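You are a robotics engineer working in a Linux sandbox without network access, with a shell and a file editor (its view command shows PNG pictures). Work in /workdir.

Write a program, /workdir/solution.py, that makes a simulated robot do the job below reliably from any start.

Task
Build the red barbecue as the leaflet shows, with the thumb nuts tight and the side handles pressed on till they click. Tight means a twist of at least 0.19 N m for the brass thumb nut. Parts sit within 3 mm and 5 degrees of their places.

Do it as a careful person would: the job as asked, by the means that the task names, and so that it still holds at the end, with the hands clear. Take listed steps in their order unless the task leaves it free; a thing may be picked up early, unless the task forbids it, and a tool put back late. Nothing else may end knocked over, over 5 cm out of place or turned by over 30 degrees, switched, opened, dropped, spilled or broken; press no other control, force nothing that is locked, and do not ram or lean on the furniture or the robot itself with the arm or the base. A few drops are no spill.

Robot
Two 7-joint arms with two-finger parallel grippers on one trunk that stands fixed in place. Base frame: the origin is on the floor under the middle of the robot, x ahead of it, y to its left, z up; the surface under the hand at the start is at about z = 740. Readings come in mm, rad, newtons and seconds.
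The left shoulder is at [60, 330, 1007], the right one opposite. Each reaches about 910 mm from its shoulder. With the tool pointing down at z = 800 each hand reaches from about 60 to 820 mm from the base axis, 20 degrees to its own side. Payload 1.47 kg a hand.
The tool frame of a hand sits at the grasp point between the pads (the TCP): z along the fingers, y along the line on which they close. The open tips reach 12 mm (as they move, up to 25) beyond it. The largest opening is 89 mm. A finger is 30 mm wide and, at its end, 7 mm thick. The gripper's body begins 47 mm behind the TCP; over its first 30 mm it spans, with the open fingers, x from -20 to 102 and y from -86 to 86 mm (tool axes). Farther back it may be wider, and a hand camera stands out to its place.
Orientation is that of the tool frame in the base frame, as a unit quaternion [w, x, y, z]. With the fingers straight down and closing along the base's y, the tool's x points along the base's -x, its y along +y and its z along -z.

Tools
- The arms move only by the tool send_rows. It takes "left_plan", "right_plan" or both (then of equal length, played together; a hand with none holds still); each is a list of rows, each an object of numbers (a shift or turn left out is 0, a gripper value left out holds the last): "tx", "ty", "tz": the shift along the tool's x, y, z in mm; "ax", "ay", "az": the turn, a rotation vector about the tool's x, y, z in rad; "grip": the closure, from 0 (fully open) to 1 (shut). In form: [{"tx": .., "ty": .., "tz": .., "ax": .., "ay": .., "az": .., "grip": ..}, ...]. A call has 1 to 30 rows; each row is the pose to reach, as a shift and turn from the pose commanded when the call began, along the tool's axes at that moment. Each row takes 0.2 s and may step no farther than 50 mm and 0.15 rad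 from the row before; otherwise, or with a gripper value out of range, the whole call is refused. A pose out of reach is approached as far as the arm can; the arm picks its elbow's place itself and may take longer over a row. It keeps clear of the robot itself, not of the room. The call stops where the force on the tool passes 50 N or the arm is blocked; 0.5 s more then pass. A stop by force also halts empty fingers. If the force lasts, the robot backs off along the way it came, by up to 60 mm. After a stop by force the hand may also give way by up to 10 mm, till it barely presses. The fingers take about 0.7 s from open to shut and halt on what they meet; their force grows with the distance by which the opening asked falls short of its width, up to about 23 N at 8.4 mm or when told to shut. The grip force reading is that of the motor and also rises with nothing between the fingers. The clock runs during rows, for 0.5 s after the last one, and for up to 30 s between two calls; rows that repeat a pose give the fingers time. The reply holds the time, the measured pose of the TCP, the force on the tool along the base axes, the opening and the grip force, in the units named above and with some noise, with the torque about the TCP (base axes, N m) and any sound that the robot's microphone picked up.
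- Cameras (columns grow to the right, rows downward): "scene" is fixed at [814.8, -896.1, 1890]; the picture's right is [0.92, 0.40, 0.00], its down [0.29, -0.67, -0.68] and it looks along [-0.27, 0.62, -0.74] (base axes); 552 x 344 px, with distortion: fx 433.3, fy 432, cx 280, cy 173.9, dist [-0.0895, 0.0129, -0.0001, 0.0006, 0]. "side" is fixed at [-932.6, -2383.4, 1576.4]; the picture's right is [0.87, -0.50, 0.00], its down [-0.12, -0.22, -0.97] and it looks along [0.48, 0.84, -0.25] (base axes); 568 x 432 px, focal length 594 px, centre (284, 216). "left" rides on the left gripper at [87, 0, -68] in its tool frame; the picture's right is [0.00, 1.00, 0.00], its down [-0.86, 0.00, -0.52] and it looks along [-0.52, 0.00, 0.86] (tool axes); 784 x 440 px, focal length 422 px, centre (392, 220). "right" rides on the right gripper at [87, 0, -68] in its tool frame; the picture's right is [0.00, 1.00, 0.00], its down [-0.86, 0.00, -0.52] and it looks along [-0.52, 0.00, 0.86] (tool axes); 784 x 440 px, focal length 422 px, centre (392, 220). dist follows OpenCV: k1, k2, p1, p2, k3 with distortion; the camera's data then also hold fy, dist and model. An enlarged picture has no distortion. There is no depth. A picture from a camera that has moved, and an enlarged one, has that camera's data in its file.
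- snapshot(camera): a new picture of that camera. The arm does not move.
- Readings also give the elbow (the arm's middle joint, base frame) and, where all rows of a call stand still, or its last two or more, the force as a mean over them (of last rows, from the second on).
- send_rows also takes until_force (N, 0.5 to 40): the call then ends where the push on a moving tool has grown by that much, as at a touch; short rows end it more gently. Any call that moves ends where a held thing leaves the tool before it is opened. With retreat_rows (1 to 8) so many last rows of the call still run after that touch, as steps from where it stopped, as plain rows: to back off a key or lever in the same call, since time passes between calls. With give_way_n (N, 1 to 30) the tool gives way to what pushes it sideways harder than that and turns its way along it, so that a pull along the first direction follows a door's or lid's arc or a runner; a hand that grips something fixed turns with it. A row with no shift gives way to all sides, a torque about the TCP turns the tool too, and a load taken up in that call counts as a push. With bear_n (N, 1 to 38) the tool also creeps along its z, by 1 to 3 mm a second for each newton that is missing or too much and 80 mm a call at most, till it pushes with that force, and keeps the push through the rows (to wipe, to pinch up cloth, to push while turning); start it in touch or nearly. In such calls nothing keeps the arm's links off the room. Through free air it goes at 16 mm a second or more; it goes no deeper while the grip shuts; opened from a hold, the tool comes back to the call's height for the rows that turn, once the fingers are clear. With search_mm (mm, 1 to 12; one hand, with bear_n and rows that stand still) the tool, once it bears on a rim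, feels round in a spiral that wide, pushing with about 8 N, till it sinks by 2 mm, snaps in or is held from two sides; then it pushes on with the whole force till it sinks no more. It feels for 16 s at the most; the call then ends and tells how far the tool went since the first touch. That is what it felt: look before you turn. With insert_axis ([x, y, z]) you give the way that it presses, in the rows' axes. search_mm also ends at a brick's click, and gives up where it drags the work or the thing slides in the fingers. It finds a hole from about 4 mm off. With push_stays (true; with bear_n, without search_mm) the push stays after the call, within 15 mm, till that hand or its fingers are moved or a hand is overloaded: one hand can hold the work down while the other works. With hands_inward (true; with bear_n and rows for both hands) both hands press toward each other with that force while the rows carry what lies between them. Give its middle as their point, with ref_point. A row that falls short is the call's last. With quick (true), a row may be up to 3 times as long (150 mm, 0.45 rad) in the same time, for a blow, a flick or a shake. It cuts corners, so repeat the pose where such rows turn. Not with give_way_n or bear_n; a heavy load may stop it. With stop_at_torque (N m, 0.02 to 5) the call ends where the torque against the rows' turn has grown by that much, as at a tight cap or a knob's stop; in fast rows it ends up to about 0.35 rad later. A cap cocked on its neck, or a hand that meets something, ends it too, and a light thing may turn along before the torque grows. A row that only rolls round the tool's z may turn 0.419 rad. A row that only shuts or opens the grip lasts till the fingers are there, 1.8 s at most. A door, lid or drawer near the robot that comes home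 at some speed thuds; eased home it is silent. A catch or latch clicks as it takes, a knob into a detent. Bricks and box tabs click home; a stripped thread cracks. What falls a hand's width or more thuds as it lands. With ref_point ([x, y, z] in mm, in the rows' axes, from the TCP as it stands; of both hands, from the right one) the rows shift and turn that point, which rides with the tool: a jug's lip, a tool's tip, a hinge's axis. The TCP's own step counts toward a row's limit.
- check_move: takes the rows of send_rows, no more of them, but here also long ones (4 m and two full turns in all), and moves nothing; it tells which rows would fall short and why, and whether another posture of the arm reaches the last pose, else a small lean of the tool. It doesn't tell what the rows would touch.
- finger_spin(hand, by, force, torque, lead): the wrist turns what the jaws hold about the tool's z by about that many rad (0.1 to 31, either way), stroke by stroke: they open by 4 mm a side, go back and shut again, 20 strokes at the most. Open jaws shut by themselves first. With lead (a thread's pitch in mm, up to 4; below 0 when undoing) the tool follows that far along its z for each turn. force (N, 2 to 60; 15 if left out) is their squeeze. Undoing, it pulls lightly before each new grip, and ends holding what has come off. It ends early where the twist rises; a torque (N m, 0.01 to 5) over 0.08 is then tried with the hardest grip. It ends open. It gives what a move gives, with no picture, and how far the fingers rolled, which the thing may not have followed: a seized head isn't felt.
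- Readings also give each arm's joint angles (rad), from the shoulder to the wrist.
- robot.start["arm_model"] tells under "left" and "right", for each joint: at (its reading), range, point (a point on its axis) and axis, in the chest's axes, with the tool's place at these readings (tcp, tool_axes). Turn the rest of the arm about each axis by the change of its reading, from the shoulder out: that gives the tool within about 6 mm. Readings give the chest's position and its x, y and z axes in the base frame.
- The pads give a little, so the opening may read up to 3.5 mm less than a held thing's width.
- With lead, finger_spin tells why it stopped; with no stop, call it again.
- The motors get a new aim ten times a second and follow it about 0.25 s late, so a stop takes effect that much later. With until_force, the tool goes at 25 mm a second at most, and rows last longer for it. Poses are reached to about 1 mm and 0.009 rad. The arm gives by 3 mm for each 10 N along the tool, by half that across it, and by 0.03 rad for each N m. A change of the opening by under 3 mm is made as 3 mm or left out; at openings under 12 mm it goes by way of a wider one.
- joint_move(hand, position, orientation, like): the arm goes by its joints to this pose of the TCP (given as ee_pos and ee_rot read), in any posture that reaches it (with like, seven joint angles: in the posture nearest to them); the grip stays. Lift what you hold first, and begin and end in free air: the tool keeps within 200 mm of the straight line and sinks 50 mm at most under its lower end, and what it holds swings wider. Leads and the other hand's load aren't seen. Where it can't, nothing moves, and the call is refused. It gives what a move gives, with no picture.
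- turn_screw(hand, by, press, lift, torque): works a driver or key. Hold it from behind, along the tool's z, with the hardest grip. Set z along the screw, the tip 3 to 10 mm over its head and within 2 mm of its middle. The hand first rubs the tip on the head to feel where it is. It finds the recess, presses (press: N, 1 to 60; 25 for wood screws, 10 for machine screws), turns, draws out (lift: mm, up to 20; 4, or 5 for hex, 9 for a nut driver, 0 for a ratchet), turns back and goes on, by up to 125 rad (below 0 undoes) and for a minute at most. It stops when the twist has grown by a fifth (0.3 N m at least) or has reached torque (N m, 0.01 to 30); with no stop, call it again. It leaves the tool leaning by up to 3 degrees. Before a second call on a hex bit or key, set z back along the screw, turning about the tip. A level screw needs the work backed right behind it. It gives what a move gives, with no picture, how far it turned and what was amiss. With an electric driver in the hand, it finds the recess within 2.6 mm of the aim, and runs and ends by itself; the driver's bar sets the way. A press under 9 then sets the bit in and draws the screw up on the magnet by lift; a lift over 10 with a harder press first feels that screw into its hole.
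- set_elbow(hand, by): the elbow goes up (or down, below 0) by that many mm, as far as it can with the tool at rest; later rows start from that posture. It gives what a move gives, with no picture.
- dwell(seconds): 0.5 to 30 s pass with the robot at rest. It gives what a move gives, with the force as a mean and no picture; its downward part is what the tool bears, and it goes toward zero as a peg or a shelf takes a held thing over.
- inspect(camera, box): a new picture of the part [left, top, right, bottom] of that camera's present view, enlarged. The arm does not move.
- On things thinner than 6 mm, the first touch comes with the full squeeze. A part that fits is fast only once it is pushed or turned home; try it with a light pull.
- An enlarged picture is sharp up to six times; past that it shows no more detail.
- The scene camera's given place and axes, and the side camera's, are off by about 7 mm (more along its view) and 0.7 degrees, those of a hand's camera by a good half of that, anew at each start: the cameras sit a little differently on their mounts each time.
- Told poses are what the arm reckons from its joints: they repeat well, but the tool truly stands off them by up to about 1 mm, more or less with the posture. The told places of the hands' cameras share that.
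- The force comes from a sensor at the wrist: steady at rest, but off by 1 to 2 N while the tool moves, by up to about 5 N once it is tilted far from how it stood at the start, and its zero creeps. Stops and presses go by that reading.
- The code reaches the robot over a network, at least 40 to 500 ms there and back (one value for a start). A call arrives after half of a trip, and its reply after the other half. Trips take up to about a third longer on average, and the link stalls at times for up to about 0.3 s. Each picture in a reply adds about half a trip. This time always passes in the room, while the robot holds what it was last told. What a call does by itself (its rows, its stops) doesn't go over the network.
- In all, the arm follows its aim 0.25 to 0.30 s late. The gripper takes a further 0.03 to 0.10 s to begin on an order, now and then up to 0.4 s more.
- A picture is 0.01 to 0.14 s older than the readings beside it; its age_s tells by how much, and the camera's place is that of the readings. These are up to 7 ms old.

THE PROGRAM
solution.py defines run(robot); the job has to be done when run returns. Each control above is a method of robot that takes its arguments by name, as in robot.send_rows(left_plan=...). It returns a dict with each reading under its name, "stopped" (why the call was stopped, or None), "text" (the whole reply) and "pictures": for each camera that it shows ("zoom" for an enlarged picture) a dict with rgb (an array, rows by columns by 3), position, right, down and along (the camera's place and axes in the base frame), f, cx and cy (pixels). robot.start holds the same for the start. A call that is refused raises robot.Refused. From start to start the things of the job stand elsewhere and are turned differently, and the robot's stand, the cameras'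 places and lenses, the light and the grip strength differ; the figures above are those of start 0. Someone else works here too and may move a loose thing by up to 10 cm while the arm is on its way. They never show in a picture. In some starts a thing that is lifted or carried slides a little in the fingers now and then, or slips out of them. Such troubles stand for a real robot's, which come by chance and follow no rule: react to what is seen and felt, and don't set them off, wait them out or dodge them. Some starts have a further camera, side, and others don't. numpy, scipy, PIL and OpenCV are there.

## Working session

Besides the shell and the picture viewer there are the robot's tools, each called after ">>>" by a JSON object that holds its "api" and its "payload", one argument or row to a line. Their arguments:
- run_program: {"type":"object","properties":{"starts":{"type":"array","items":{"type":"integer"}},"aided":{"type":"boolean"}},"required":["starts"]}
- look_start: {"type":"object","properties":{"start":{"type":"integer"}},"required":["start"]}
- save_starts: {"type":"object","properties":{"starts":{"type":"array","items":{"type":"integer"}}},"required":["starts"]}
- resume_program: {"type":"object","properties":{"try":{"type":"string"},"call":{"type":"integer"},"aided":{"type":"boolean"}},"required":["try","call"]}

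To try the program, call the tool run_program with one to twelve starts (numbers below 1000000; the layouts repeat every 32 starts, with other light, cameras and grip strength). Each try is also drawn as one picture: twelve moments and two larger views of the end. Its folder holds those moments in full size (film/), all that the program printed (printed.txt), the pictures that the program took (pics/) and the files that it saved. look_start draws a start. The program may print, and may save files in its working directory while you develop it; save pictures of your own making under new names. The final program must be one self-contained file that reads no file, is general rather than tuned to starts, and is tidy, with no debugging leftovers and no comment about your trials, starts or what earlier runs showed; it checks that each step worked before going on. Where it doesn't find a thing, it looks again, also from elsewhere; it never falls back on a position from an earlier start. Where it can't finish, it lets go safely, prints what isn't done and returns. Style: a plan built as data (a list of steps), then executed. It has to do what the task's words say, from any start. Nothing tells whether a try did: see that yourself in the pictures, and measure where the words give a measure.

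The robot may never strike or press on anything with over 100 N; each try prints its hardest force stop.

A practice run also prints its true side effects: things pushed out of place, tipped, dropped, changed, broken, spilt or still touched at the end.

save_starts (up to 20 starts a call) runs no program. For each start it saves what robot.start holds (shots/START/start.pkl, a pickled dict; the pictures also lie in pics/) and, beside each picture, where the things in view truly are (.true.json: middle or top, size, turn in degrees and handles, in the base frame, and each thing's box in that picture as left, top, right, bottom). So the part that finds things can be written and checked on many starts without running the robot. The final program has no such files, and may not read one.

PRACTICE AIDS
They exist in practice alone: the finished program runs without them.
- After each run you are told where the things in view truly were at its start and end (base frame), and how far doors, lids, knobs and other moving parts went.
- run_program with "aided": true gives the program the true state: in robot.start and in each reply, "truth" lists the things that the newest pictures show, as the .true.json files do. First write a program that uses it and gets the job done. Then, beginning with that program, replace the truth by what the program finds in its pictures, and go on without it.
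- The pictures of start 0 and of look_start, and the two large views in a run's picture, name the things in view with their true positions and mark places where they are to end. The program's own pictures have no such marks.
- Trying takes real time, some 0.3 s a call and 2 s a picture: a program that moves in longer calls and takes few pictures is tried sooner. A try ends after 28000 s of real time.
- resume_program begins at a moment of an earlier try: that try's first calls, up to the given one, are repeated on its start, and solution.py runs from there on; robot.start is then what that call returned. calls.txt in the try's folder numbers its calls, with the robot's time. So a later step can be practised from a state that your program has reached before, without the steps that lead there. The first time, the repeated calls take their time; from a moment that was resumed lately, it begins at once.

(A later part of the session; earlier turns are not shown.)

```bash
cd /workdir && cat src/20_vision.py
```

```text
# ---------------------------------------------------------------------------------------------
# Fitting models to pictures
# ---------------------------------------------------------------------------------------------

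class Sight:
    """What a hand camera sees from a pose in the base frame."""

    def __init__(self, camera, grippers=()):
        self.camera, self.grippers = camera, list(grippers)
        self.size, self.focal, self.centre = np.array([784, 440]), 422.0, np.array([391.5, 219.5])

    def pixels(self, points):
        local = carry(inverse(self.camera), points)
        return local[..., :2] / np.maximum(local[..., 2:], 1.0) * self.focal + self.centre

    def scale(self, points):
        """Pixels to the mm at the distance of these points."""
        return self.focal / max(np.median(carry(inverse(self.camera), points)[..., 2]), 30.0)

    def scale_at(self, level):
        """The same in the middle of the picture, for a surface at this level."""
        return self.focal * max(-self.camera[2, 2], 0.4) / max(self.camera[2, 3] - level, 100.0)

    def shows(self, points, blockers):
        pixels = self.pixels(points)
        shown = (pixels > 2).all(1) & (pixels < self.size - 3).all(1)
        for blocker, margin in [(gripper, 2.0) for gripper in self.grippers] + [(thing, -0.3) for thing in blockers]:
            if not shown.any():
                break
            back = inverse(blocker.pose)
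            shown[shown] = ~blocker.model.hides(carry(back, points[shown]), carry(back, self.camera[:3, 3]), margin)
        return shown

    def motion(self, points, tangents, frame):
        """Each edge point's pixel, its edge's normal, and how it moves along that with the frame."""
        pixels, local = self.pixels(points), carry(inverse(self.camera), points)
        across = unit(self.pixels(points + 0.1 * tangents) - pixels)[:, ::-1] * (-1, 1)
        push = np.c_[across, -(across * local[:, :2]).sum(1) / local[:, 2]] * self.focal / local[:, 2:]
        push = push @ (frame[:3, :3].T @ self.camera[:3, :3]).T
        return pixels, across, np.c_[push, np.cross(carry(inverse(frame), points), push)]


class View(Sight):
    """A picture of a hand camera."""

    def __init__(self, picture, hand, mount, grippers):
        axes = np.array([picture[name] for name in ("right", "down", "along")]).T
        self.told = pose(picture["position"], Rotation.from_matrix(axes).as_rotvec())
        super().__init__(self.told @ mount, grippers)
        self.rgb, self.hand, self.mount, self.images = picture["rgb"], hand, mount, {}
        self.before = None      # an earlier view from the same place; what that shows too is background
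        self.size = np.array(self.rgb.shape[1::-1])
        self.focal, self.centre = picture["f"], np.array([picture["cx"], picture["cy"]]) - 0.5

    def colours(self, blur):
        """The logarithm of the colours, blurred by about so many pixels."""
        return log_colours(self, 0.6 * 2 ** max(0, round(np.log2(blur / 0.6))))

    def grain(self):
        """The step between neighbouring pixels that is no more than noise."""
        image = self.colours(0.6)[::4]
        return 0.012 + 1.5 * np.median(np.linalg.norm(image[:, 1:] - image[:, :-1], axis=2))


@functools.lru_cache(12)
def log_colours(view, blur):
    return np.log(cv2.GaussianBlur(view.rgb.astype(np.float32), (0, 0), blur) + 20)


def edge_directions(image, blur, grain):
    """The direction of the edges at each pixel, as a vector of twice its angle."""
    right, down = (np.atleast_3d(cv2.Sobel(image, -1, *order, scale=blur / 8)) for order in ((1, 0), (0, 1)))
    across, along, both = (right * right).sum(2), (down * down).sum(2), (right * down).sum(2)
    directions = np.dstack([along - across, -2 * both]) / (across + along + (1.5 * grain) ** 2)[..., None]
    return cv2.GaussianBlur(directions.astype(np.float32), (0, 0), blur / 2)


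def sample(image, pixels, border=cv2.BORDER_REPLICATE):
    pixels = pixels.clip(-9, 9999).astype(np.float32)
    return cv2.remap(image, pixels[..., 0], pixels[..., 1], cv2.INTER_LINEAR, borderMode=border)


def visible_edges(thing, view, blockers, most=900):
    """Points and tangents, in the base frame, of the thing's edges that the view shows."""
    model = thing.model
    eye = carry(inverse(thing.pose), view.camera[:3, 3])
    foreshortening = np.linalg.norm(np.cross(model.tangents, unit(eye - model.points)), axis=1)
    chosen = np.flatnonzero(model.outline(eye) & (np.arange(len(model.points)) * 0.618 % 1 < 1.1 * foreshortening))
    chosen = chosen[view.shows(carry(thing.pose, model.points[chosen]), [])]
    chosen = chosen[::len(chosen) // (2 * most) + 1]
    chosen = chosen[view.shows(carry(thing.pose, model.points[chosen]), blockers)]
    chosen = chosen[~model.hides(model.points[chosen], eye)]
    return carry(thing.pose, model.points[chosen]), model.tangents[chosen] @ thing.pose[:3, :3].T


class Edges:
    """What a picture shows across a model's edges, and how these would move with the model."""

    def __init__(self, view, points, tangents, reach, frame):
        scale = view.scale(points)
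        self.reach, self.blur = max(reach * scale, 0.9), max(0.25 * scale, 0.5)
        pixels, self.across, self.jacobian = view.motion(points, tangents, frame)
        along = self.across[:, ::-1] * (1, -1)
        step = max(0.5, self.reach / 8)
        offsets = np.arange(-2 * self.reach - 3 * step, 2 * self.reach + 3.1 * step, step)
        spots = self.across[:, None] * offsets[:, None] + along[:, None] * max(1.5, 0.4 * scale) * np.c_[-1:2][..., None, None]

        def steps_in(picture, pixels):
            profile = sum(sample(picture.colours(max(step, 0.12 * scale)), pixels[:, None] + line) for line in spots) / 3
            return profile[:, 2:] - profile[:, :-2]

        steps = steps_in(view, pixels)
        rise = np.linalg.norm(steps, axis=2)
        if view.before:
            same = view.before.pixels(carry(view.told @ view.mount @ inverse(view.camera), points))
            rise = np.minimum(rise, np.linalg.norm(steps - steps_in(view.before, same), axis=2))
        before, middle, after = rise[:, :-2], rise[:, 1:-1], rise[:, 2:]
        peak = (middle > before) & (middle >= after)
        self.offsets = offsets[2:-2] + step * peak * 0.5 * (after - before) / (np.abs(2 * middle - before - after) + 1e-6)
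        faint = view.grain + 0.25 * middle.max(1, keepdims=True)
        self.strength = peak * middle ** 3 / (middle ** 3 + faint ** 3)

    def pull(self, shift):
        """Where each point is drawn to, and how surely, once the model has shifted so."""
        weights = self.strength * np.exp(-0.5 * ((self.offsets - (self.jacobian @ shift)[:, None]) / self.reach) ** 2)
        total = weights.sum(1)
        return (weights * self.offsets).sum(1) / (total + 1e-9), total / (total + 0.3) / (8 * self.blur ** 2)

    def match(self, shift):
        misses = (self.offsets - (self.jacobian @ shift)[:, None]) / (1.8 * self.blur)
        return (self.strength * np.exp(-0.5 * misses ** 2)).max(1)


@dataclass
class Fit:
    pose: np.ndarray
    match: float = 0.0      # the share of the edges that the pictures show where they should
    weakest: float = 0.0    # that of the edges that fix it along its length or across it, whichever is less
    information: np.ndarray = None
    count: int = 0          # of the edge points in sight

    def merit(self):
        return 0.7 * self.match + 0.3 * self.weakest

    def convinces(self):
        return self.match > 0.38 and self.weakest > 0.25


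def fit(thing, views, blockers, spread, reaches, frame=None):
    """Moves the thing until its edges lie on those of the pictures.

    spread tells how far it is likely to shift and turn along the axes of the frame, reaches how
    many mm from its edges the pictures are searched in each round.
    """
    frame = thing.pose if frame is None else frame
    prior = np.diag(np.maximum(spread, 1e-6) ** -2.0)
    local, total, result = inverse(frame) @ thing.pose, np.zeros(6), Fit(thing.pose)
    for reach in reaches:
        seen = [(view, *visible_edges(thing.at(result.pose), view, blockers)) for view in views]
        views = [view for view, points, _ in seen if len(points)]
        edges = [Edges(view, points, tangents, reach, frame @ pose(total[:3]))
                 for view, points, tangents in seen if len(points) > 5]
        if not edges:
            return Fit(thing.pose)
        shift = np.zeros(6)
        for _ in range(6):
            information, drawn = np.zeros((6, 6)), -prior @ total
            for edge in edges:
                target, weight = edge.pull(shift)
                information += edge.jacobian.T @ (edge.jacobian * weight[:, None])
                drawn += edge.jacobian.T @ (weight * target)
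            shift = np.linalg.solve(information + prior, drawn)
        total += shift
        matches = np.concatenate([edge.match(shift) for edge in edges])
        shares = (unit(np.vstack([edge.jacobian[:, :3] for edge in edges])) @ local[:3, :2]) ** 2
        result = Fit(frame @ pose(total[:3], total[3:]) @ local, matches.mean(),
                     ((matches @ shares + 2 * matches.mean()) / (shares.sum(0) + 2)).min(), information, len(matches))
    return result


def grid(*axes):
    """All points of a grid, given (half range, step) or 0 for each axis."""
    ticks = [np.arange(-round(axis[0] / axis[1]), round(axis[0] / axis[1]) + 1) * axis[1] if axis else [0.0]
             for axis in axes]
    return np.stack(np.meshgrid(*ticks, indexing="ij"), axis=-1)


def agreement(view, directions, points, tangents, turns, places):
    """For each of many poses of some edge points, how well each of them runs along the picture's edges."""
    ends, scores = np.stack([points, points + 0.5 * tangents])[:, None], []
    for first in range(0, len(places), 500):
        pixels = view.pixels(ends @ turns[first:first + 500].transpose(0, 2, 1) + places[first:first + 500, None])
        right, down = unit(pixels[1] - pixels[0]).transpose(2, 0, 1)
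        found = sample(directions, pixels[0], cv2.BORDER_CONSTANT)
        scores.append(np.float32(found[..., 0] * (right ** 2 - down ** 2) + found[..., 1] * 2 * right * down))
    return np.vstack(scores)


def scan(thing, views, blockers, shifts, step, frame=None, count=3):
    """The poses on a grid of shifts, step mm apart, where the thing's edges agree best with the pictures."""
    frame = thing.pose if frame is None else frame
    moves = shifts.reshape(-1, 6)
    turns = frame[:3, :3] @ Rotation.from_rotvec(moves[:, 3:]).as_matrix()
    scores = np.zeros(len(moves))
    for view in views:
        points, tangents = visible_edges(thing, view, blockers)
        if len(points) > 5:
            blur, some = max(step * view.scale(points) * 0.7, 1.2), slice(None, None, len(points) // 250 + 1)
            scores += len(points) * agreement(
                view, edge_directions(view.colours(blur / 2), blur, view.grain), carry(inverse(frame), points[some]),
                tangents[some] @ frame[:3, :3], turns, carry(frame, moves[:, :3])).mean(1)
    scores = scores.reshape(shifts.shape[:-1])
    peaks = np.flatnonzero(scores == ndimage.maximum_filter(scores, 3))
    best = peaks[np.argsort(-scores.flat[peaks])[:count]]
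    return [frame @ pose(moves[index, :3], moves[index, 3:]) @ inverse(frame) @ thing.pose for index in best]


def best_fit(thing, poses, views, blockers, spread, reaches, frame=None):
    fits = [fit(thing.at(start), views, blockers, spread, reaches, frame) for start in poses]
    return max(fits, key=Fit.merit, default=Fit(thing.pose))


# How far a thing is likely to be off along and about the axes of a frame, and how far at the most.
LYING = (3, 3, 0.7, 0.003, 0.003, 0.03), (16, 16, 0, 0, 0, 0.1)
IN_HAND = (2, 1, 2, 0.006, 0.05, 0.01), (20, 0, 12, 0, 0.25, 0)
SETTLED = (0.5, 0.5, 0.7, 0.003, 0.03, 0.003), (4, 0, 8, 0, 0.15, 0)
SEATED = (0.4, 0.4, 0.3, 0.002, 0.002, 0.003), (2, 2, 8, 0.1, 0.1, 0)
PASSED = (2, 2, 2, 0.05, 0.03, 0.03), (6, 6, 6, 0.1, 0.1, 0)
STANDING = (1.5, 1.5, 0, 0, 0, 0.005), (10, 10, 0, 0, 0, 0.03)


def locate(thing, views, blockers, spread, bounds, frame):
    """The fit of a thing that is likely off by no more than the spread, but may be anywhere within the bounds."""
    near = fit(thing, views, blockers, spread, (1.5, 0.8, 0.4), frame)
    if min(near.match, near.weakest + 0.1) > 0.62:
        return near
    steps = np.repeat([2.0, 2.5 / thing.radius()], 3)
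    spread = np.maximum(spread, np.divide(bounds, 2))
    fits = [fit(thing.at(start), views, blockers, spread, (2, 1.2, 0.8, 0.4), frame)
            for start in scan(thing, views, blockers, grid(*zip(bounds, steps)), 2.0, frame, count=4)]
    far = max(fits, key=lambda seen: seen.merit() - 0.3 * apart(thing.pose, seen.pose)[1])
    return far if far.merit() > near.merit() + 0.05 else near


ARM_ERROR = np.array([0.4, 0.4, 0.4, 0.001, 0.001, 0.001])
MOUNT_ERROR = np.array([4.0, 4.0, 6.0, 0.008, 0.008, 0.008])


def twist_of(matrix):
    return np.r_[matrix[:3, 3], turn_of(matrix)]


def calibrate(firebox, views, mounts, rough):
    """Finds the firebox's pose and the cameras' mounts that agree best with the views; tells how many agree."""
    sightings = []
    for view in views:
        if len(visible_edges(firebox, view, [])[0]) < 300:
            continue
        if rough:
            poses = scan(firebox, [view], [], grid((20, 2.5), (20, 2.5), (15, 5), 0, 0, 0), 2.5, view.camera)
            seen = best_fit(firebox, poses, [view], [], 2 * MOUNT_ERROR, (3, 1.5, 1), view.camera)
        else:
            seen = fit(firebox, [view], [], 3 * ARM_ERROR, (1.5, 0.7), view.camera)
        if seen.match > 0.4:
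            doubt = np.linalg.inv(seen.information + 1e-6 * np.eye(6)) + np.diag(ARM_ERROR ** 2)
            sightings.append((view, inverse(view.camera) @ seen.pose, np.linalg.cholesky(np.linalg.inv(doubt)).T))

    def unpack(values):
        return (firebox.pose @ pose(values[:3], values[3:6]),
                {hand: pose(part[:3], part[3:]) for hand, part in zip(HANDS, values[6:].reshape(2, 6))})

    def errors(values):
        place, tried = unpack(values)
        standing = [(place[2, 3] - TABLE_Z) / 0.2, place[2, 0] / 3e-4, place[2, 1] / 3e-4]
        return np.concatenate([standing, values[6:] / np.tile(MOUNT_ERROR, 2)] + [
            root @ twist_of(inverse(view.told @ tried[view.hand]) @ place @ inverse(seen))
            for view, seen, root in sightings])

    start = np.r_[np.zeros(6), twist_of(mounts["left"]), twist_of(mounts["right"])]
    solution = least_squares(errors, start, loss="soft_l1", f_scale=2.0, x_scale=np.tile(MOUNT_ERROR, 3))
    firebox.pose, found = unpack(solution.x)
    mounts.update(found)
    for view in views:
        view.camera = view.told @ mounts[view.hand]
    return {hand: sum(view.hand == hand for view, _, _ in sightings) for hand in HANDS}
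```

```bash
cd /workdir && cat src/30_kinematics.py src/40_arms.py src/50_bench.py
```

```text
# ---------------------------------------------------------------------------------------------
# Arm kinematics
# ---------------------------------------------------------------------------------------------

SHOULDER = {hand: np.array([60.0, 330.0 * SIDE[hand], 1007.0]) for hand in HANDS}
UPPER_ARM = np.array([52.5, 0.0, 293.0])
FOREARM = np.array([-77.5, 0.0, 342.5])
WRIST_TO_TCP = np.array([-76.0, 0.0, 246.8])
JOINT_LOW = np.array([-3.054, -2.024, -3.054, -0.052, -3.054, -1.658, -3.054])
JOINT_HIGH = np.array([3.054, 2.059, 3.054, 3.159, 3.054, 3.106, 3.054])
HALF_TURN = pose(turn=(0, 0, np.pi))
CAMERA_TILT = 0.5441
CAMERA_IN_TOOL = pose((86.8, 0, -68.4), (0, -CAMERA_TILT, 0)) @ pose(turn=(0, 0, np.pi / 2))


def pointing_down(position, heading, lean=0.0, roll=0.0):
    """A tool pose with the camera towards the heading; leaning lifts the camera."""
    return flat(*position, heading) @ pose(turn=(np.pi + roll, 0, 0)) @ pose(turn=(0, lean, 0))


def looking_at(target, distance, heading, slant=0.0):
    """A tool pose whose camera sees the target clear of the fingers, from the side of the heading."""
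    tool = pointing_down((0, 0, 0), heading, CAMERA_TILT - 0.16 - slant)
    eye = np.array([np.sin(slant) * np.cos(heading), np.sin(slant) * np.sin(heading), np.cos(slant)]) * distance
    return pose(target + eye - (tool @ CAMERA_IN_TOOL)[:3, 3]) @ tool


def joint_frames(hand, joints):
    """The frames behind the seven joints; the last one is the tool's."""
    frames, frame = [], pose(SHOULDER[hand])
    links = ((0, 0, 0), (0, 0, 0), UPPER_ARM, FOREARM, (0, 0, 0), WRIST_TO_TCP * (1, 0, 0), WRIST_TO_TCP * (0, 0, 1))
    for index, (angle, link) in enumerate(zip(joints, links)):
        frame = frame @ pose(turn=(0, angle, 0) if index % 2 else (0, 0, -SIDE[hand] * angle)) @ pose(link)
        frames.append(frame)
    return frames[:-1] + [frame @ HALF_TURN]


def limb_points(hand, joints):
    """Points along the middle of the arm, from the elbow to the flange."""
    frames = joint_frames(hand, joints)
    return np.vstack([np.linspace(frames[2][:3, 3], frames[3][:3, 3], 7), frames[5][:3, 3],
                      carry(frames[6], (0, 0, -160))])


def best_posture(hand, tool, near=None, loyalty=0.01):
    """The most comfortable joint angles for a tool pose and their strain, or (None, inf).

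    The wrist roll is swept over its range; the other joints follow from it in closed form.
    """
    roll = np.tile(np.linspace(-2.85, 2.85, 96), 2)
    branch = np.repeat([1.0, -1.0], 96)
    flange = (tool @ HALF_TURN)[:3, :3] @ Rotation.from_euler("z", -roll).as_matrix()
    wrist = tool[:3, 3] - flange @ WRIST_TO_TCP - SHOULDER[hand]
    upper, fore, span = np.linalg.norm(UPPER_ARM), np.linalg.norm(FOREARM), np.linalg.norm(wrist, axis=1)
    bend = np.arccos(np.clip((span ** 2 - upper ** 2 - fore ** 2) / (2 * upper * fore), -1, 1))
    elbow = bend + np.arctan2(UPPER_ARM[0], UPPER_ARM[2]) - np.arctan2(FOREARM[0], FOREARM[2])
    unbend = Rotation.from_euler("y", -elbow).as_matrix()
    local = unbend @ UPPER_ARM + FOREARM
    hinge = flange[:, :, 1]
    towards = wrist - hinge * (wrist * hinge).sum(1, keepdims=True)
    share = local[:, 2] / np.maximum(np.linalg.norm(towards, axis=1), 1e-6)
    z = unit(towards) * share[:, None]
    z += np.cross(hinge, unit(towards)) * (branch * np.sqrt(np.clip(1 - share ** 2, 0, 1)))[:, None]
    x = unit((wrist - local[:, 2:] * z) / local[:, :1])
    forearm = np.stack([x, np.cross(z, x), z], axis=2)
    arm = forearm @ unbend
    hand_turn = forearm.transpose(0, 2, 1) @ flange
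    first = np.arctan2(arm[:, 1, 2], arm[:, 0, 2])
    second = np.arccos(np.clip(arm[:, 2, 2], -1, 1))
    third = np.arctan2(arm[:, 2, 1], -arm[:, 2, 0])
    flip = np.abs(third) > np.pi / 2
    joints = np.c_[wrap(first + np.pi * flip), np.where(flip, -second, second), wrap(third + np.pi * flip), elbow,
                   np.arctan2(-hand_turn[:, 0, 1], hand_turn[:, 1, 1]),
                   np.arctan2(-hand_turn[:, 2, 0], hand_turn[:, 2, 2]), roll]
    joints[:, ::2] *= -SIDE[hand]
    slack = np.minimum(joints - JOINT_LOW, JOINT_HIGH - joints).min(1)
    elbow_height = (arm @ UPPER_ARM)[:, 2]
    strain = (0.15 * joints[:, 4] ** 2 + 0.03 * joints[:, 2] ** 2 + 0.01 * roll ** 2
              + 2 * np.clip(0.6 - slack, 0, None) ** 2 + 3 * np.clip(0.6 - bend, 0, None) ** 2
              + np.clip(60 - elbow_height, 0, None) / 300 + np.clip(200 - span, 0, None) / 200)
    if near is not None:
        strain += loyalty * ((joints - near) ** 2).sum(1)
    strain[(np.abs(share) > 1) | (bend < 0.2) | (slack < 0.12) | (elbow_height < -90)
           | (np.abs(joints[:, 4]) > 2.0)] = np.inf
    best = np.argmin(strain)
    return (joints[best], strain[best]) if np.isfinite(strain[best]) else (None, np.inf)


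# ---------------------------------------------------------------------------------------------
# Moving the arms
# ---------------------------------------------------------------------------------------------

ROW_KEYS = ("tx", "ty", "tz", "ax", "ay", "az")
MOST_ROWS = 30
GIVE = 0.35         # how far the arm gives for each newton along the tool


class Trouble(Exception):
    """Something did not go as planned."""


def between(a, b, share):
    """The pose part of the way along the straight line and the shortest turn from a to b."""
    result = a @ pose(turn=turn_of(inverse(a) @ b) * share)
    result[:3, 3] = a[:3, 3] + (b[:3, 3] - a[:3, 3]) * share
    return result


def subdivided(start, waypoints, step, turn):
    poses = []
    for end in waypoints:
        distance, angle = apart(start, end)
        count = int(max(distance / step, angle / turn)) + 1
        poses += [between(start, end, (index + 1) / count) for index in range(count)]
        start = end
    return poses


def closure(opening):
    return float(np.clip(1 - opening / 88.7, 0, 1))


def rows_for(start, poses, openings=()):
    rows = [dict(zip(ROW_KEYS, map(float, twist_of(inverse(start) @ goal)))) for goal in poses]
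    for row, opening in zip(rows, openings):
        row["grip"] = closure(opening)
    return rows


class Arms:
    """The robot's controls, in terms of poses in the base frame."""

    def __init__(self, robot):
        self.robot = robot
        self.state = dict(robot.start)
        self.aim = {hand: self.tool(hand) for hand in HANDS}
        self.heard = ""

    def call(self, control, **arguments):
        try:
            reply = getattr(self.robot, control)(**arguments)
        except self.robot.Refused as refusal:
            raise Trouble(f"{control} was refused: {refusal}") from refusal
        self.state.update(reply)
        self.heard += f"{reply.get('heard', '')} "
        return reply

    def tool(self, hand):
        w, x, y, z = self.state[f"{hand}_ee_rot"]
        return pose(self.state[f"{hand}_ee_pos"], Rotation.from_quat([x, y, z, w]).as_rotvec())

    def joints(self, hand):
        return np.array(self.state[f"{hand}_joint angles"])

    def force(self, hand):
        return np.array(self.state[f"{hand}_contact_force"])

    def opening(self, hand):
        return self.state[f"{hand}_gripper_width"]

    def send(self, hand, poses, openings=(), **options):
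        """Sends one call's rows; tells why the hand stopped short, if it did."""
        start = self.aim[hand]
        reply = self.call("send_rows", **{f"{hand}_plan": rows_for(start, poses, openings)}, **options)
        stop = reply["stopped"] or ("out of reach" if "out of reach" in reply["text"] else None)
        tool, self.aim[hand] = self.tool(hand), poses[-1]
        if stop:
            self.aim[hand] = min(subdivided(start, poses, 0.3, 0.004), key=lambda passed: np.dot(apart(passed, tool), (1, 80)))
        elif "bear_n" in options:
            sunk = (inverse(poses[-1]) @ tool)[2, 3] + GIVE * options["bear_n"]
            self.aim[hand] = poses[-1] @ flat(0, 0, sunk)
        if "search_mm" in options or (stop and apart(self.aim[hand], tool)[0] > 3):
            self.aim[hand] = tool
        return stop

    def move(self, hand, *waypoints, step=35.0, turn=0.14, **options):
        """Goes through the waypoints on straight lines; tells why it stopped short, if it did."""
        poses = subdivided(self.aim[hand], waypoints, step, turn) + [waypoints[-1]]
        while poses:
            count = next((index for index, goal in enumerate(poses[:MOST_ROWS])
                          if apart(self.aim[hand], goal)[1] > 2.8), MOST_ROWS)
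            stop = self.send(hand, poses[:count], **options)
            if stop:
                return stop
            poses = poses[count:]
        return None

    def swing(self, hand, tool, joints):
        """Goes by the joints to a pose in free air, in the posture nearest to these angles."""
        x, y, z, w = map(float, Rotation.from_matrix(tool[:3, :3]).as_quat())
        stop = self.call("joint_move", hand=hand, position=tool[:3, 3].tolist(), orientation=[w, x, y, z],
                         like=joints.tolist())["stopped"]
        self.aim[hand] = self.tool(hand) if stop else tool
        return stop

    def grip(self, hand, opening):
        self.call("send_rows", **{f"{hand}_plan": [{"grip": closure(opening)}]})


# ---------------------------------------------------------------------------------------------
# Getting about and looking
# ---------------------------------------------------------------------------------------------

HOME = {hand: pointing_down((330, 380 * SIDE[hand], 1080), 0) for hand in HANDS}
ASIDE = {hand: pointing_down((200, 440 * SIDE[hand], 1260), 0) for hand in HANDS}
HEADINGS = np.arange(12) * np.pi / 6
LIMB_RADIUS = 62.0
ROOM, ELBOW_ROOM = 20.0, 45.0      # the gaps that a travelling arm keeps from things and from the other arm


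@dataclass(eq=False)
class Part(Thing):
    kind: Kind = None
    step: object = None     # the step that is done with it
    fastened: bool = False
    rough: bool = False     # whether it has yet to be seen which way up it rests


class Bench(Arms):
    """The arms, and what is known of the things around them."""

    def __init__(self, robot):
        super().__init__(robot)
        self.mounts = {hand: np.eye(4) for hand in HANDS}
        self.held = {}
        self.firebox = Thing(FIREBOX, flat(560, 90, TABLE_Z))
        self.table = self.leaflet = self.board = None
        self.parts = []
        self.pedestals = [Thing(PEDESTAL, flat(*SHOULDER[hand][:2], TABLE_Z)) for hand in HANDS]

    def things(self, *without):
        """All that stands on the table, as far as it is known."""
        known = [self.firebox, Thing(KNOBS, self.firebox.pose), self.leaflet, self.board, *self.parts]
        return [thing for thing in known if thing and thing not in without]

    def obstacles(self, *without):
        room = [Thing(WALL_AND_SHELF, self.table.pose)] if self.table else []
        return self.things(*without) + room + self.pedestals

    def gripper(self, hand, tool=None):
        return Thing(gripper_model(round(self.opening(hand)), True), self.tool(hand) if tool is None else tool)

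    def grippers_in_sight(self, hand, tool):
        """What the hand's camera has before it of both grippers, with the hand at this pose."""
        return [Thing(gripper_model(round(self.opening(hand)), False), tool), self.gripper(OTHER[hand])]

    def sight(self, hand, tool):
        return Sight(tool @ CAMERA_IN_TOOL @ self.mounts[hand], self.grippers_in_sight(hand, tool))

    def room(self, hand, tool, joints, enough):
        """The gap that the arm and its load would keep from the room, if smaller than enough."""
        load, obstacles = [self.gripper(hand, tool)], self.obstacles()
        if hand in self.held:
            part, in_hand = self.held[hand]
            load.append(part.at(tool @ in_hand))
            obstacles.remove(part)
        for thing in load:
            enough = min(clearance(thing, obstacles, enough), thing.probes()[:, 2].min() - TABLE_Z)
        return self.limb_room(hand, joints, enough)

    def limb_room(self, hand, joints, enough):
        limb, loads = limb_points(hand, joints), [part for part, _ in self.held.values()]
        return min(thing.distance(limb, enough + LIMB_RADIUS)
                   for thing in self.obstacles(*loads) if thing not in self.pedestals) - LIMB_RADIUS if self.table else enough

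    def arm_points(self, hand, tool, joints):
        limb = limb_points(hand, joints)
        points = [limb, np.linspace(SHOULDER[hand], limb[0], 4), SHOULDER[hand] + ring(65, 0, corners=8),
                  carry(tool, [(0, 0, -90), (70, 0, -80), (0, 0, -25)])]
        if hand in self.held:
            part, in_hand = self.held[hand]
            ends = np.linspace(part.model.low, part.model.high, 5) * (1, 0, 1)
            points.append(carry(tool @ in_hand, ends))
        return np.vstack(points)

    def elbow_room(self, hand, tool, joints, other_poses=()):
        """The gap that the arm would keep from the other one, at these poses or else where that is."""
        other = OTHER[hand]
        stances = [(at, best_posture(other, at)[0]) for at in other_poses] or [(self.tool(other), self.joints(other))]
        theirs = np.vstack([self.arm_points(other, *stance) for stance in stances if stance[1] is not None])
        return cdist(self.arm_points(hand, tool, joints), theirs).min() - 2 * LIMB_RADIUS

    def way_out(self, hand, tool, level, loyalty):
        """The tool poses and postures from this pose into the open at the level: up, then towards the robot if need be."""
        def stance(at):
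            there = np.allclose(at, self.aim[hand])
            return at, self.joints(hand) if there else best_posture(hand, at, self.joints(hand), loyalty)[0]

        rise = max(level - tool[2, 3], 0)
        ups = (stance(raised(tool, min(rise, height))) for height in (rise, 90, 60, 30, 0))
        knee = next((up for up in ups if up[1] is not None), (tool, self.joints(hand)))
        inwards = unit(((300, 0, 0) + np.outer((165, 500, -100), (0, SIDE[hand], 0)) - tool[:3, 3]) * (1, 1, 0))
        for back in [0 * UP] + [length * inward for length in (30, 60, 120, 200) for inward in inwards]:
            end = stance(pose(back + rise * UP) @ tool)
            if end[1] is not None and self.room(hand, *end, ROOM) >= ROOM:
                least = self.room(hand, *knee, ROOM) - 1
                line = [stance(at) for at in subdivided(knee[0], [end[0]], 20, 1)[:-1]]
                if all(self.room(hand, at, knee[1] if joints is None else joints, ROOM) >= least for at, joints in line):
                    return [knee, end]
        return None

    def route(self, hand, goal):
        """The lowest clear way to the goal: its straight beginning, the swing of the joints, and its straight end."""
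        start = self.aim[hand]
        least = min(ELBOW_ROOM, self.elbow_room(hand, start, self.joints(hand))) - 5
        joints = best_posture(hand, goal, self.joints(hand))[0]
        if joints is None or self.elbow_room(hand, goal, joints) < ELBOW_ROOM - 5:
            return None
        for level in sorted({start[2, 3], goal[2, 3], *np.arange(min(start[2, 3], goal[2, 3]) + 30, 1210, 30)}):
            out = self.way_out(hand, start, level, 1.0)
            into = out and self.way_out(hand, goal, level, 0.01)
            if into:
                (first, leaving), (last, arriving) = out[-1], into[-1]
                count = int(max(apart(first, last)[0] / 30, np.abs(arriving - leaving).max() / 0.12)) + 2
                swing = [(joint_frames(hand, joints)[-1], joints) for joints in np.linspace(leaving, arriving, count)[1:-1]]
                if (all(self.elbow_room(hand, *stance) >= least for stance in out + swing + into)
                        and all(self.room(hand, *stance, ROOM) >= ROOM for stance in swing[::-1])):
                    return [out[0][0], first], out[-1:] + swing + into[-1:], [into[0][0], goal]
        return None

    def swing_through(self, hand, stances):
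        """Swings to the last of the stances, in shorter stretches if the robot refuses a long one."""
        with contextlib.suppress(Trouble):
            return self.swing(hand, *stances[-1])
        half = len(stances) // 2
        if half < 3:
            return self.move(hand, *(tool for tool, _ in stances))
        return self.swing_through(hand, stances[:half]) or self.swing_through(hand, stances[half:])

    def follow(self, hand, goal, tries=3):
        """Goes to the goal if there is a clear way; tells whether there was."""
        def straight(waypoints):
            waypoints = [end for start, end in zip([self.aim[hand]] + waypoints, waypoints) if apart(start, end)[0] > 0.01]
            return self.move(hand, *waypoints) if waypoints else None

        if np.allclose(self.aim[hand], goal):
            return True
        route = tries and self.route(hand, goal)
        if not route:
            return False
        beginning, ((_, leaving), *stances), end = route
        stop = straight(beginning)
        if stop == "out of reach" or (not stop and np.abs(self.joints(hand) - leaving).max() > 0.25):
            return self.follow(hand, goal, tries - 1)
        stop = stop or self.swing_through(hand, stances) or straight(end)
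        if stop and stop != "out of reach":
            raise Trouble(f"the {hand} arm was stopped on its way: {stop}")
        return not stop

    def travel(self, hand, goal):
        """Takes the hand through free air to the goal, with the other hand out of the way if need be."""
        if self.follow(hand, goal):
            return
        for mover, rest in ((OTHER[hand], HOME), (OTHER[hand], ASIDE), (hand, HOME), (OTHER[hand], ASIDE)):
            if self.follow(mover, rest[mover]) and self.follow(hand, goal):
                return
        raise Trouble(f"the {hand} arm has no clear way to {goal[:3, 3].round()}")

    def go_home(self):
        for hand in sorted(HANDS, key=lambda hand: -SIDE[hand] * self.aim[hand][1, 3]):
            self.travel(hand, HOME[hand])

    def viewpoint(self, hand, target, distances, fault, headings=HEADINGS, other_poses=()):
        """The tool pose for looking at the target whose strain and fault are least, or None."""
        options = []
        for distance, heading, slant in itertools.product(distances, headings, (-0.6, -0.3, 0.0, 0.3, 0.6, 0.9)):
            tool = looking_at(target, distance, heading, slant)
            joints, strain = best_posture(hand, tool, self.joints(hand))
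            if joints is not None:
                options.append((strain, tool, joints))
        best, least = None, np.inf
        for strain, tool, joints in sorted(options, key=lambda option: option[0]):
            if (strain < least and self.room(hand, tool, joints, 45) >= 45
                    and self.elbow_room(hand, tool, joints, other_poses or [HOME[OTHER[hand]]]) > ELBOW_ROOM):
                cost = strain + fault(self.sight(hand, tool))
                if cost < least:
                    best, least = tool, cost
        return best, least

    def snap(self, hand, zoom_on=None):
        """A picture of the hand's camera; enlarged, if points are given that it has to show."""
        if zoom_on is None:
            picture = self.call("snapshot", camera=hand)["pictures"][hand]
        else:
            sight = self.sight(hand, self.tool(hand))
            pixels = sight.pixels(zoom_on).clip(0, sight.size)
            half = sight.size / 2 * np.clip((np.ptp(pixels, axis=0) / sight.size).max(), 1 / 4, 1)
            middle = ((pixels.min(0) + pixels.max(0)) / 2).clip(half, sight.size - half)
            box = np.r_[middle - half, middle + half].round().astype(int).tolist()
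            picture = self.call("inspect", camera=hand, box=box)["pictures"]["zoom"]
        return View(picture, hand, self.mounts[hand], self.grippers_in_sight(hand, self.tool(hand)))
```

```bash
cd /workdir && cat src/70_planner.py
```

```text
# ---------------------------------------------------------------------------------------------
# Choosing hands and holds
# ---------------------------------------------------------------------------------------------

PLAY = 6.0          # how much wider than a part the fingers open, at the least
MOST_COST = 7.0
STAND_BACK = flat(0, 0, -190)


@functools.cache
def holds_of(kind):
    """The costs and the tool poses, in the part's frame, of the ways to hold it; the cheapest first."""
    tip, holds = fingertip(kind.width), []
    pad = np.array([(x, 0, tip - z) for x in range(-15, 16) for z in range(43)])
    for heading, (rank, along) in itertools.product((0, np.pi)[:1 + (kind.turns == 1)], enumerate(kind.holds)):
        cost = 0.15 * rank + 0.05 * heading
        for lean in np.arange(-15, 16) * 0.1:
            tool = pointing_down((0, 0, 0), heading, lean)
            points = carry(tool, pad)
            lift = kind.sides[0] - points[:, 2].min()
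            touch = points[points[:, 2] + lift <= kind.sides[1]].mean(0)
            holds.append((cost + 1.2 * abs(lean), flat(along - touch[0], 0, lift) @ tool))
        for lean, share, side in itertools.product(np.arange(-31, 32) * 0.1, (0.25, 0.75), (0, -11, 11)):
            if not kind.turns or (abs(lean) < 1.2 and not rank):
                spot = (along, 0, np.interp(share, (0, 1), kind.sides))
                holds.append((cost + 1.5 + 0.4 * abs(lean) + 0.03 * abs(side),
                              pointing_down(spot, heading, lean) @ flat(side, 0, 4 - tip)))
    if kind is BURNER:
        holds += [(cost + 1.0 + abs(roll), rolled(kind, roll) @ hold) for cost, hold in holds[::5] if cost < 0.8
                  for roll in (-0.6, -0.3, 0.3, 0.6)]
    return sorted(holds, key=lambda hold: hold[0])


def rolled(kind, angle):
    """The turn of a part about its length."""
    return pose(kind.model.middle, (angle, 0, 0)) @ pose(-kind.model.middle)


@functools.cache
def passing_holds_of(kind):
    """The same for a part that lies on its side or its back; they leave room for the other hand."""
    size, holds = kind.model.high - kind.model.low, []
    rolls = 12 if kind is BURNER else 4 if abs(size[2] - kind.width) < 2.5 else 2 if kind.turns else 1
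    lengthwise = pose(kind.model.middle, (0, 0 if kind.turns else np.pi / 2, 0))
    for roll, skew, heading, lean, along, shallow in itertools.product(
            np.arange(rolls) * 2 * np.pi / rolls, (0, -0.13, 0.13)[:1 + 2 * (kind is TENT)], (0, np.pi), (0, 0.4, 0.8),
            (-45, -30, -15, 15, 30, 45), (0, 3, 13)[:2 + (kind is TENT)]):
        if abs(along) < size.max() / 2 - 10:
            depth = min(size[2], kind.width) / 2 - 2 - shallow - 15 * np.sin(lean)
            tool = pointing_down((along, 0, -depth), heading, lean) @ flat(0, 0, -fingertip(kind.width))
            holds.append((abs(along) / 50 + 1.2 * lean + shallow / 10, lengthwise @ pose(turn=(roll + skew, 0, 0)) @ tool))
    return holds


@functools.cache
def presses_of(kind):
    """The costs and the tool poses, in the part's frame, that have the shut fingertips on the middle of its top."""
    top, presses = np.r_[kind.model.middle[:2], kind.model.high[2]], []
    for lean, heading in itertools.product((0, 0.25, -0.25, 0.5, -0.5, 0.75, 1.0), HEADINGS):
        tool = pointing_down((0, 0, 0), heading, lean)
        corners = carry(tool, gripper_model(0, False).corners)
        presses.append((0.6 * abs(lean), pose(top - corners[corners[:, 2] < corners[:, 2].min() + 0.5].mean(0)) @ tool))
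    return presses


@functools.cache
def spins(count):
    return np.array([flat(0, 0, 0, 2 * np.pi * index / count) for index in range(count)])


def alike(kind, place):
    """The poses in which a part looks the same as at this one."""
    return place @ spins(kind.turns or 24)


def nearest_alike(part, place):
    """The pose nearest to the part's own in which it looks the same as at this one."""
    turn = yaw_of(inverse(place) @ part.pose)
    return place @ flat(0, 0, 0, turn - wrap(turn, 2 * np.pi / part.kind.turns) if part.kind.turns else turn)


@dataclass
class Way:
    """How a hand moves a part from one pose to another."""
    cost: float
    part: Part = None
    hand: str = None
    hold: np.ndarray = None
    start: np.ndarray = None
    end: np.ndarray = None
    dragged: bool = False
    first: object = None    # the other hand's way, if that passes the part on


class Planner(Surveyor):
    """Works out which hand takes which part, and how."""

    def __init__(self, robot):
        super().__init__(robot)
        self.misses = []        # the hands and tool poses with which the work on a part failed

    def way_up(self, tool, empty):
        """The shift for each mm that the tool rises from this pose.

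        It backs out from under the firebox, and empty fingers keep to their own plane.
        """
        tips = carry(tool, (0, 0, 20))
        way = -tool[:3, 2] if tips[2] < TABLE_Z + 35 and self.over_firebox(tips, 20) else UP
        way = way - empty * (way @ tool[:3, 1]) * tool[:3, 1]
        return way / max(way[2], 0.4)

    def gap(self, part, tool, opening):
        """The room round the gripper on its way to this pose, up to 8 mm; shut, it comes from behind."""
        gripper, obstacles = Thing(gripper_model(round(opening), True), tool), self.obstacles(part)
        gap, way = 8.0, self.way_up(tool, True) if opening else -tool[:3, 2]
        for height in (0, 14, 40):
            gap = clearance(gripper.at(pose(height * way) @ tool), obstacles, gap) if gap > 0 else gap
        return gap

    def effort(self, hand, part, tool, opening, limit):
        """The cost of working on the part with the tool at this pose; inf if that can't be done within the limit."""
        joints, strain = best_posture(hand, tool)
        misses = [np.dot(apart(tool, miss), (1, 50)) for who, miss in self.misses if who == hand]
        extra = max(-SIDE[hand] * tool[1, 3], 0) / 500 + sum(1.2 * (off < 12) + 0.4 * (off < 100) for off in misses)
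        if strain + extra >= limit:
            return np.inf
        above, strain_above = best_posture(hand, raised(tool, 90), joints, 0.1)
        limb_gap = self.limb_room(hand, joints, 15)
        if above is None or limb_gap < 3 or self.elbow_room(hand, raised(tool, 90), above, [ASIDE[OTHER[hand]]]) < ELBOW_ROOM:
            return np.inf
        gap = self.gap(part, tool, opening)
        return max(strain, strain_above) + 0.02 * (8 - gap) ** 2 + 0.2 * (15 - limb_gap) + extra if gap > 0.5 else np.inf

    def stance(self, hand, part, place, hold):
        """The least cost of holding the part at this place, and its pose for that."""
        kind = part.kind
        on_stud = kind is NUT and place[2, 3] > TABLE_Z + BURNER_SEAT and tilt_of(place) < 0.01
        places = alike(kind, place)[::12 if on_stud else 1]
        tools = places @ hold
        lowest = (tools[:, 2, :3] @ gripper_model(round(kind.width), True).corners.T).min(1) + tools[:, 2, 3]
        handy = ((tools[:, 2, 2] < 0.1) & (np.abs(tools[:, 2, 1]) < 0.6) & (lowest > TABLE_Z + 0.8)
                 & (np.linalg.norm(tools[:, :3, 3] - WRIST_TO_TCP[2] * tools[:, :3, 2] - SHOULDER[hand], axis=1) < 730))
        best = (np.inf, None)
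        for turned in sorted(places[handy], key=lambda turned: best_posture(hand, turned @ hold)[1]):
            cost = self.effort(hand, part, turned @ hold, kind.width + PLAY, best[0])
            best = (cost, turned) if cost < best[0] else best
        return best

    def best_way(self, parts, goal, memo, turners=(), limit=MOST_COST):
        """The cheapest way to move one of the parts, rather an early one, to the goal.

        If hands are named that are to turn it there, one of these takes it, with little lean.
        """
        def stance(part, place):
            key = (hand, id(part), id(hold), place.tobytes())
            if key not in memo:
                memo[key] = self.stance(hand, part, place, hold)
            return memo[key]

        best = Way(limit)
        for (cost, hold), hand in itertools.product(holds_of(parts[0].kind)[:7 if turners else None], turners or HANDS):
            for rank, part in enumerate(parts):
                spent = cost + 0.4 * rank
                if spent < best.cost:
                    taking, start = stance(part, part.pose)
                    if spent + taking < best.cost:
                        setting, end = stance(part, goal)
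                        if spent + taking + setting < best.cost:
                            best = Way(spent + taking + setting, part, hand, hold, start, end)
        return best

    def free_spots(self, part, tilt=0.0):
        """Poses on the table with room round them, those handy for both hands first."""
        spots = carry(self.table.pose, area((0, 0), TABLE.high[:2] - 60, 0, 25))
        spots = spots[~self.over_firebox(spots, 20)]
        far = np.max([np.linalg.norm(spots - SHOULDER[hand], axis=1) for hand in HANDS], axis=0)
        yaws = np.arange(4 if tilt else 1 + (part.kind.turns > 0)) * np.pi / 2
        taken, obstacles, room = [], self.obstacles(part), 45 if tilt else 22
        for spot in spots[np.argsort(far)]:
            if all(np.linalg.norm(spot - other) > 60 for other in taken):
                places = [on_table(part, flat(*spot, yaw) @ pose(turn=(0, tilt, 0)) @ pose(-part.model.middle)) for yaw in yaws]
                places = [place for place in places if all(
                    clearance(part.at(raised(place, height)), obstacles, room) >= room for height in (0, 40, 80))]
                taken += [spot] * bool(places)
                yield from places

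    def halting_way(self, parts, goal, turners, halts, memo, limit):
        """The way to a halt from which the part can be taken on to the goal."""
        best = Way(limit)
        for part in parts:
            for halt in itertools.chain(halts, itertools.islice(self.free_spots(part), 8)):
                first = self.best_way([part], halt, memo, limit=best.cost - 1.2)
                if first.part:
                    start, part.pose = part.pose, halt
                    first.cost += 1.2 + self.best_way([part], goal, memo, turners, best.cost - 1.2 - first.cost).cost
                    part.pose = start
                    best = first if first.cost < best.cost - 0.01 else best
        return best

    def slides_of(self, part):
        """The lengths and the ends of the straight ways over the table that are free for a part, the shortest first."""
        obstacles, slides = self.obstacles(part), []
        for heading in np.arange(24) * np.pi / 12 + yaw_of(self.table.pose):
            for length in np.arange(15, 260, 15):
                moved = part.at(pose((length * np.cos(heading), length * np.sin(heading), 0)) @ part.pose)
                if not over_table(self.table, moved.middle(), 35) or clearance(moved, obstacles, 4) < 4:
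                    break
                slides.append((length, moved.pose))
        return sorted(slides, key=lambda slide: slide[0])

    def dragging_way(self, part):
        """The way to drag a part, with the fingertips on its top, to where it is easy to take.

        On a heat tent they go behind the ridge.
        """
        def ease(place, limit):
            return min([limit] + [cost + self.stance(hand, part, place, hold)[0] for cost, hold in plain for hand in HANDS])

        plain = [(cost, hold) for cost, hold in holds_of(part.kind) if cost < 1][::9]
        best = Way(ease(part.pose, MOST_COST) - 1.0)
        for length, end in self.slides_of(part):
            spent = length / 120 + (ease(end, best.cost) if length / 120 < best.cost else 0)
            behind = flat(0, -10 * (part.kind is TENT) * (inverse(part.pose) @ end)[1, 3] / length)
            for (cost, press), hand in itertools.product(presses_of(part.kind), HANDS):
                press, worst, limit = behind @ press, 0, (best.cost - spent) * 3 - cost
                for share in np.linspace(0, 1, length // 40 + 2):
                    if worst < limit:
                        worst = max(worst, self.effort(hand, part, between(part.pose, end, share) @ press, 0, limit))
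                if worst < limit:
                    best = Way(spent + (cost + worst) / 3, part, hand, press, part.pose, end, True)
        return best

    def righting_way(self, part, limit):
        """The way to turn a round part so far that it falls from its head on its side, or from its side on its foot."""
        best, memo, start = Way(limit), {}, part.pose
        for halt in itertools.islice(self.free_spots(part, 1.83 if tilt_of(start) > 2.2 else 0.26), 32):
            way = self.best_way([part], halt, memo, limit=min(best.cost, MOST_COST))
            if way.part and tilt_of(start) > 2.2:
                part.pose = on_table(part, halt @ pose(turn=(0, np.pi / 2 - 1.83, 0)))
                way.cost += self.righting_way(part, best.cost - way.cost).cost
                part.pose = start
            best = way if way.part and way.cost < best.cost - 0.01 else best
            if best.part and best.cost < (8 if tilt_of(start) > 2.2 else 4):
                break
        return best

    def meeting(self, part, holds):
        """The cost and the part's pose of the easiest meeting of the two hands with these holds."""
        grippers = [Thing(gripper_model(round(part.kind.width + 2 * PLAY), True), hold) for hold in holds.values()]
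        best = (np.inf, None)
        if all(clearance(one.at(one.pose @ flat(0, 0, -back)), [other], 5) >= 5
               for one, other in (grippers, grippers[::-1]) for back in (0, 20, 40)):
            for turn, y in itertools.product(Rotation.random(200, random_state=0).as_rotvec(), (0, -130, 130)):
                place, cost, limbs = pose((450, y, TABLE_Z + 270), turn) @ pose(-part.model.middle), 0, []
                for hand, back in itertools.product(HANDS, (np.eye(4), STAND_BACK)):
                    tool = place @ holds[hand] @ back
                    joints, strain = best_posture(hand, tool) if cost < best[0] and tool[2, 2] < 0.3 else (None, np.inf)
                    cost += strain / 2 if joints is not None and self.room(hand, tool, joints, 45) >= 45 else np.inf
                    limbs += [limb_points(hand, joints)] if cost < best[0] else []
                if cost < best[0] and cdist(np.vstack(limbs[:2]), np.vstack(limbs[2:])).min() > 2 * LIMB_RADIUS + ELBOW_ROOM:
                    best = (cost, place)
        return best

    def passing_way(self, part, goal):
        """The way to the goal, or else to the table, for a part that one hand has to pass to the other."""
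        def options(hand, holds, place):
            found = ((cost, hold, *self.stance(hand, part, place, hold)) for cost, hold in holds)
            return [(cost + more, hold, at) for cost, hold, more, at in found if at is not None]

        plain = [(cost, hold) for cost, hold in holds_of(part.kind) if cost < 1.5][::3]
        picks = {hand: options(hand, passing_holds_of(part.kind), part.pose) for hand in HANDS}
        for end in itertools.chain([goal], itertools.islice(self.free_spots(part), 2 * (part.kind is not POST))):
            ways = [Way(cost + more, part, OTHER[giver], spin @ hold, None, at @ inverse(spin), first=Way(cost, part, giver, pick, start))
                    for giver in HANDS if picks[giver] for more, hold, at in options(OTHER[giver], plain, end)
                    for cost, pick, start in picks[giver] for spin in spins(part.kind.turns or 4)]
            for way in sorted(ways, key=lambda way: way.cost)[:400]:
                cost, way.first.end = self.meeting(part, {way.hand: way.hold, way.first.hand: way.first.hold})
                if cost < 3:
                    return way
        return Way(np.inf)

    def next_way(self, parts, goal, turners, halts):
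        """The way to the goal, or else one that makes that easier."""
        memo = {}
        best = self.best_way(parts, goal, memo, turners)
        if best.cost > 2.0 and parts[0].kind is not POST:
            way = self.halting_way(parts, goal, turners, halts, memo, best.cost)
            best = way if way.part else best
        for part in parts:
            lying = part.pose[2, 3] < TABLE_Z + 3 and tilt_of(part.pose) < 0.1
            if lying and best.cost > 3.5 and not best.dragged:
                way = self.dragging_way(part)
                best = way if way.part else best
            if not best.part and tilt_of(part.pose) > 0.2:
                best = self.righting_way(part, 2 * MOST_COST) if part.kind in (NUT, CUP) else self.passing_way(part, goal)
        if not best.part:
            raise Trouble(f"no hand can take a {parts[0].kind.name} to its place")
        return best
```

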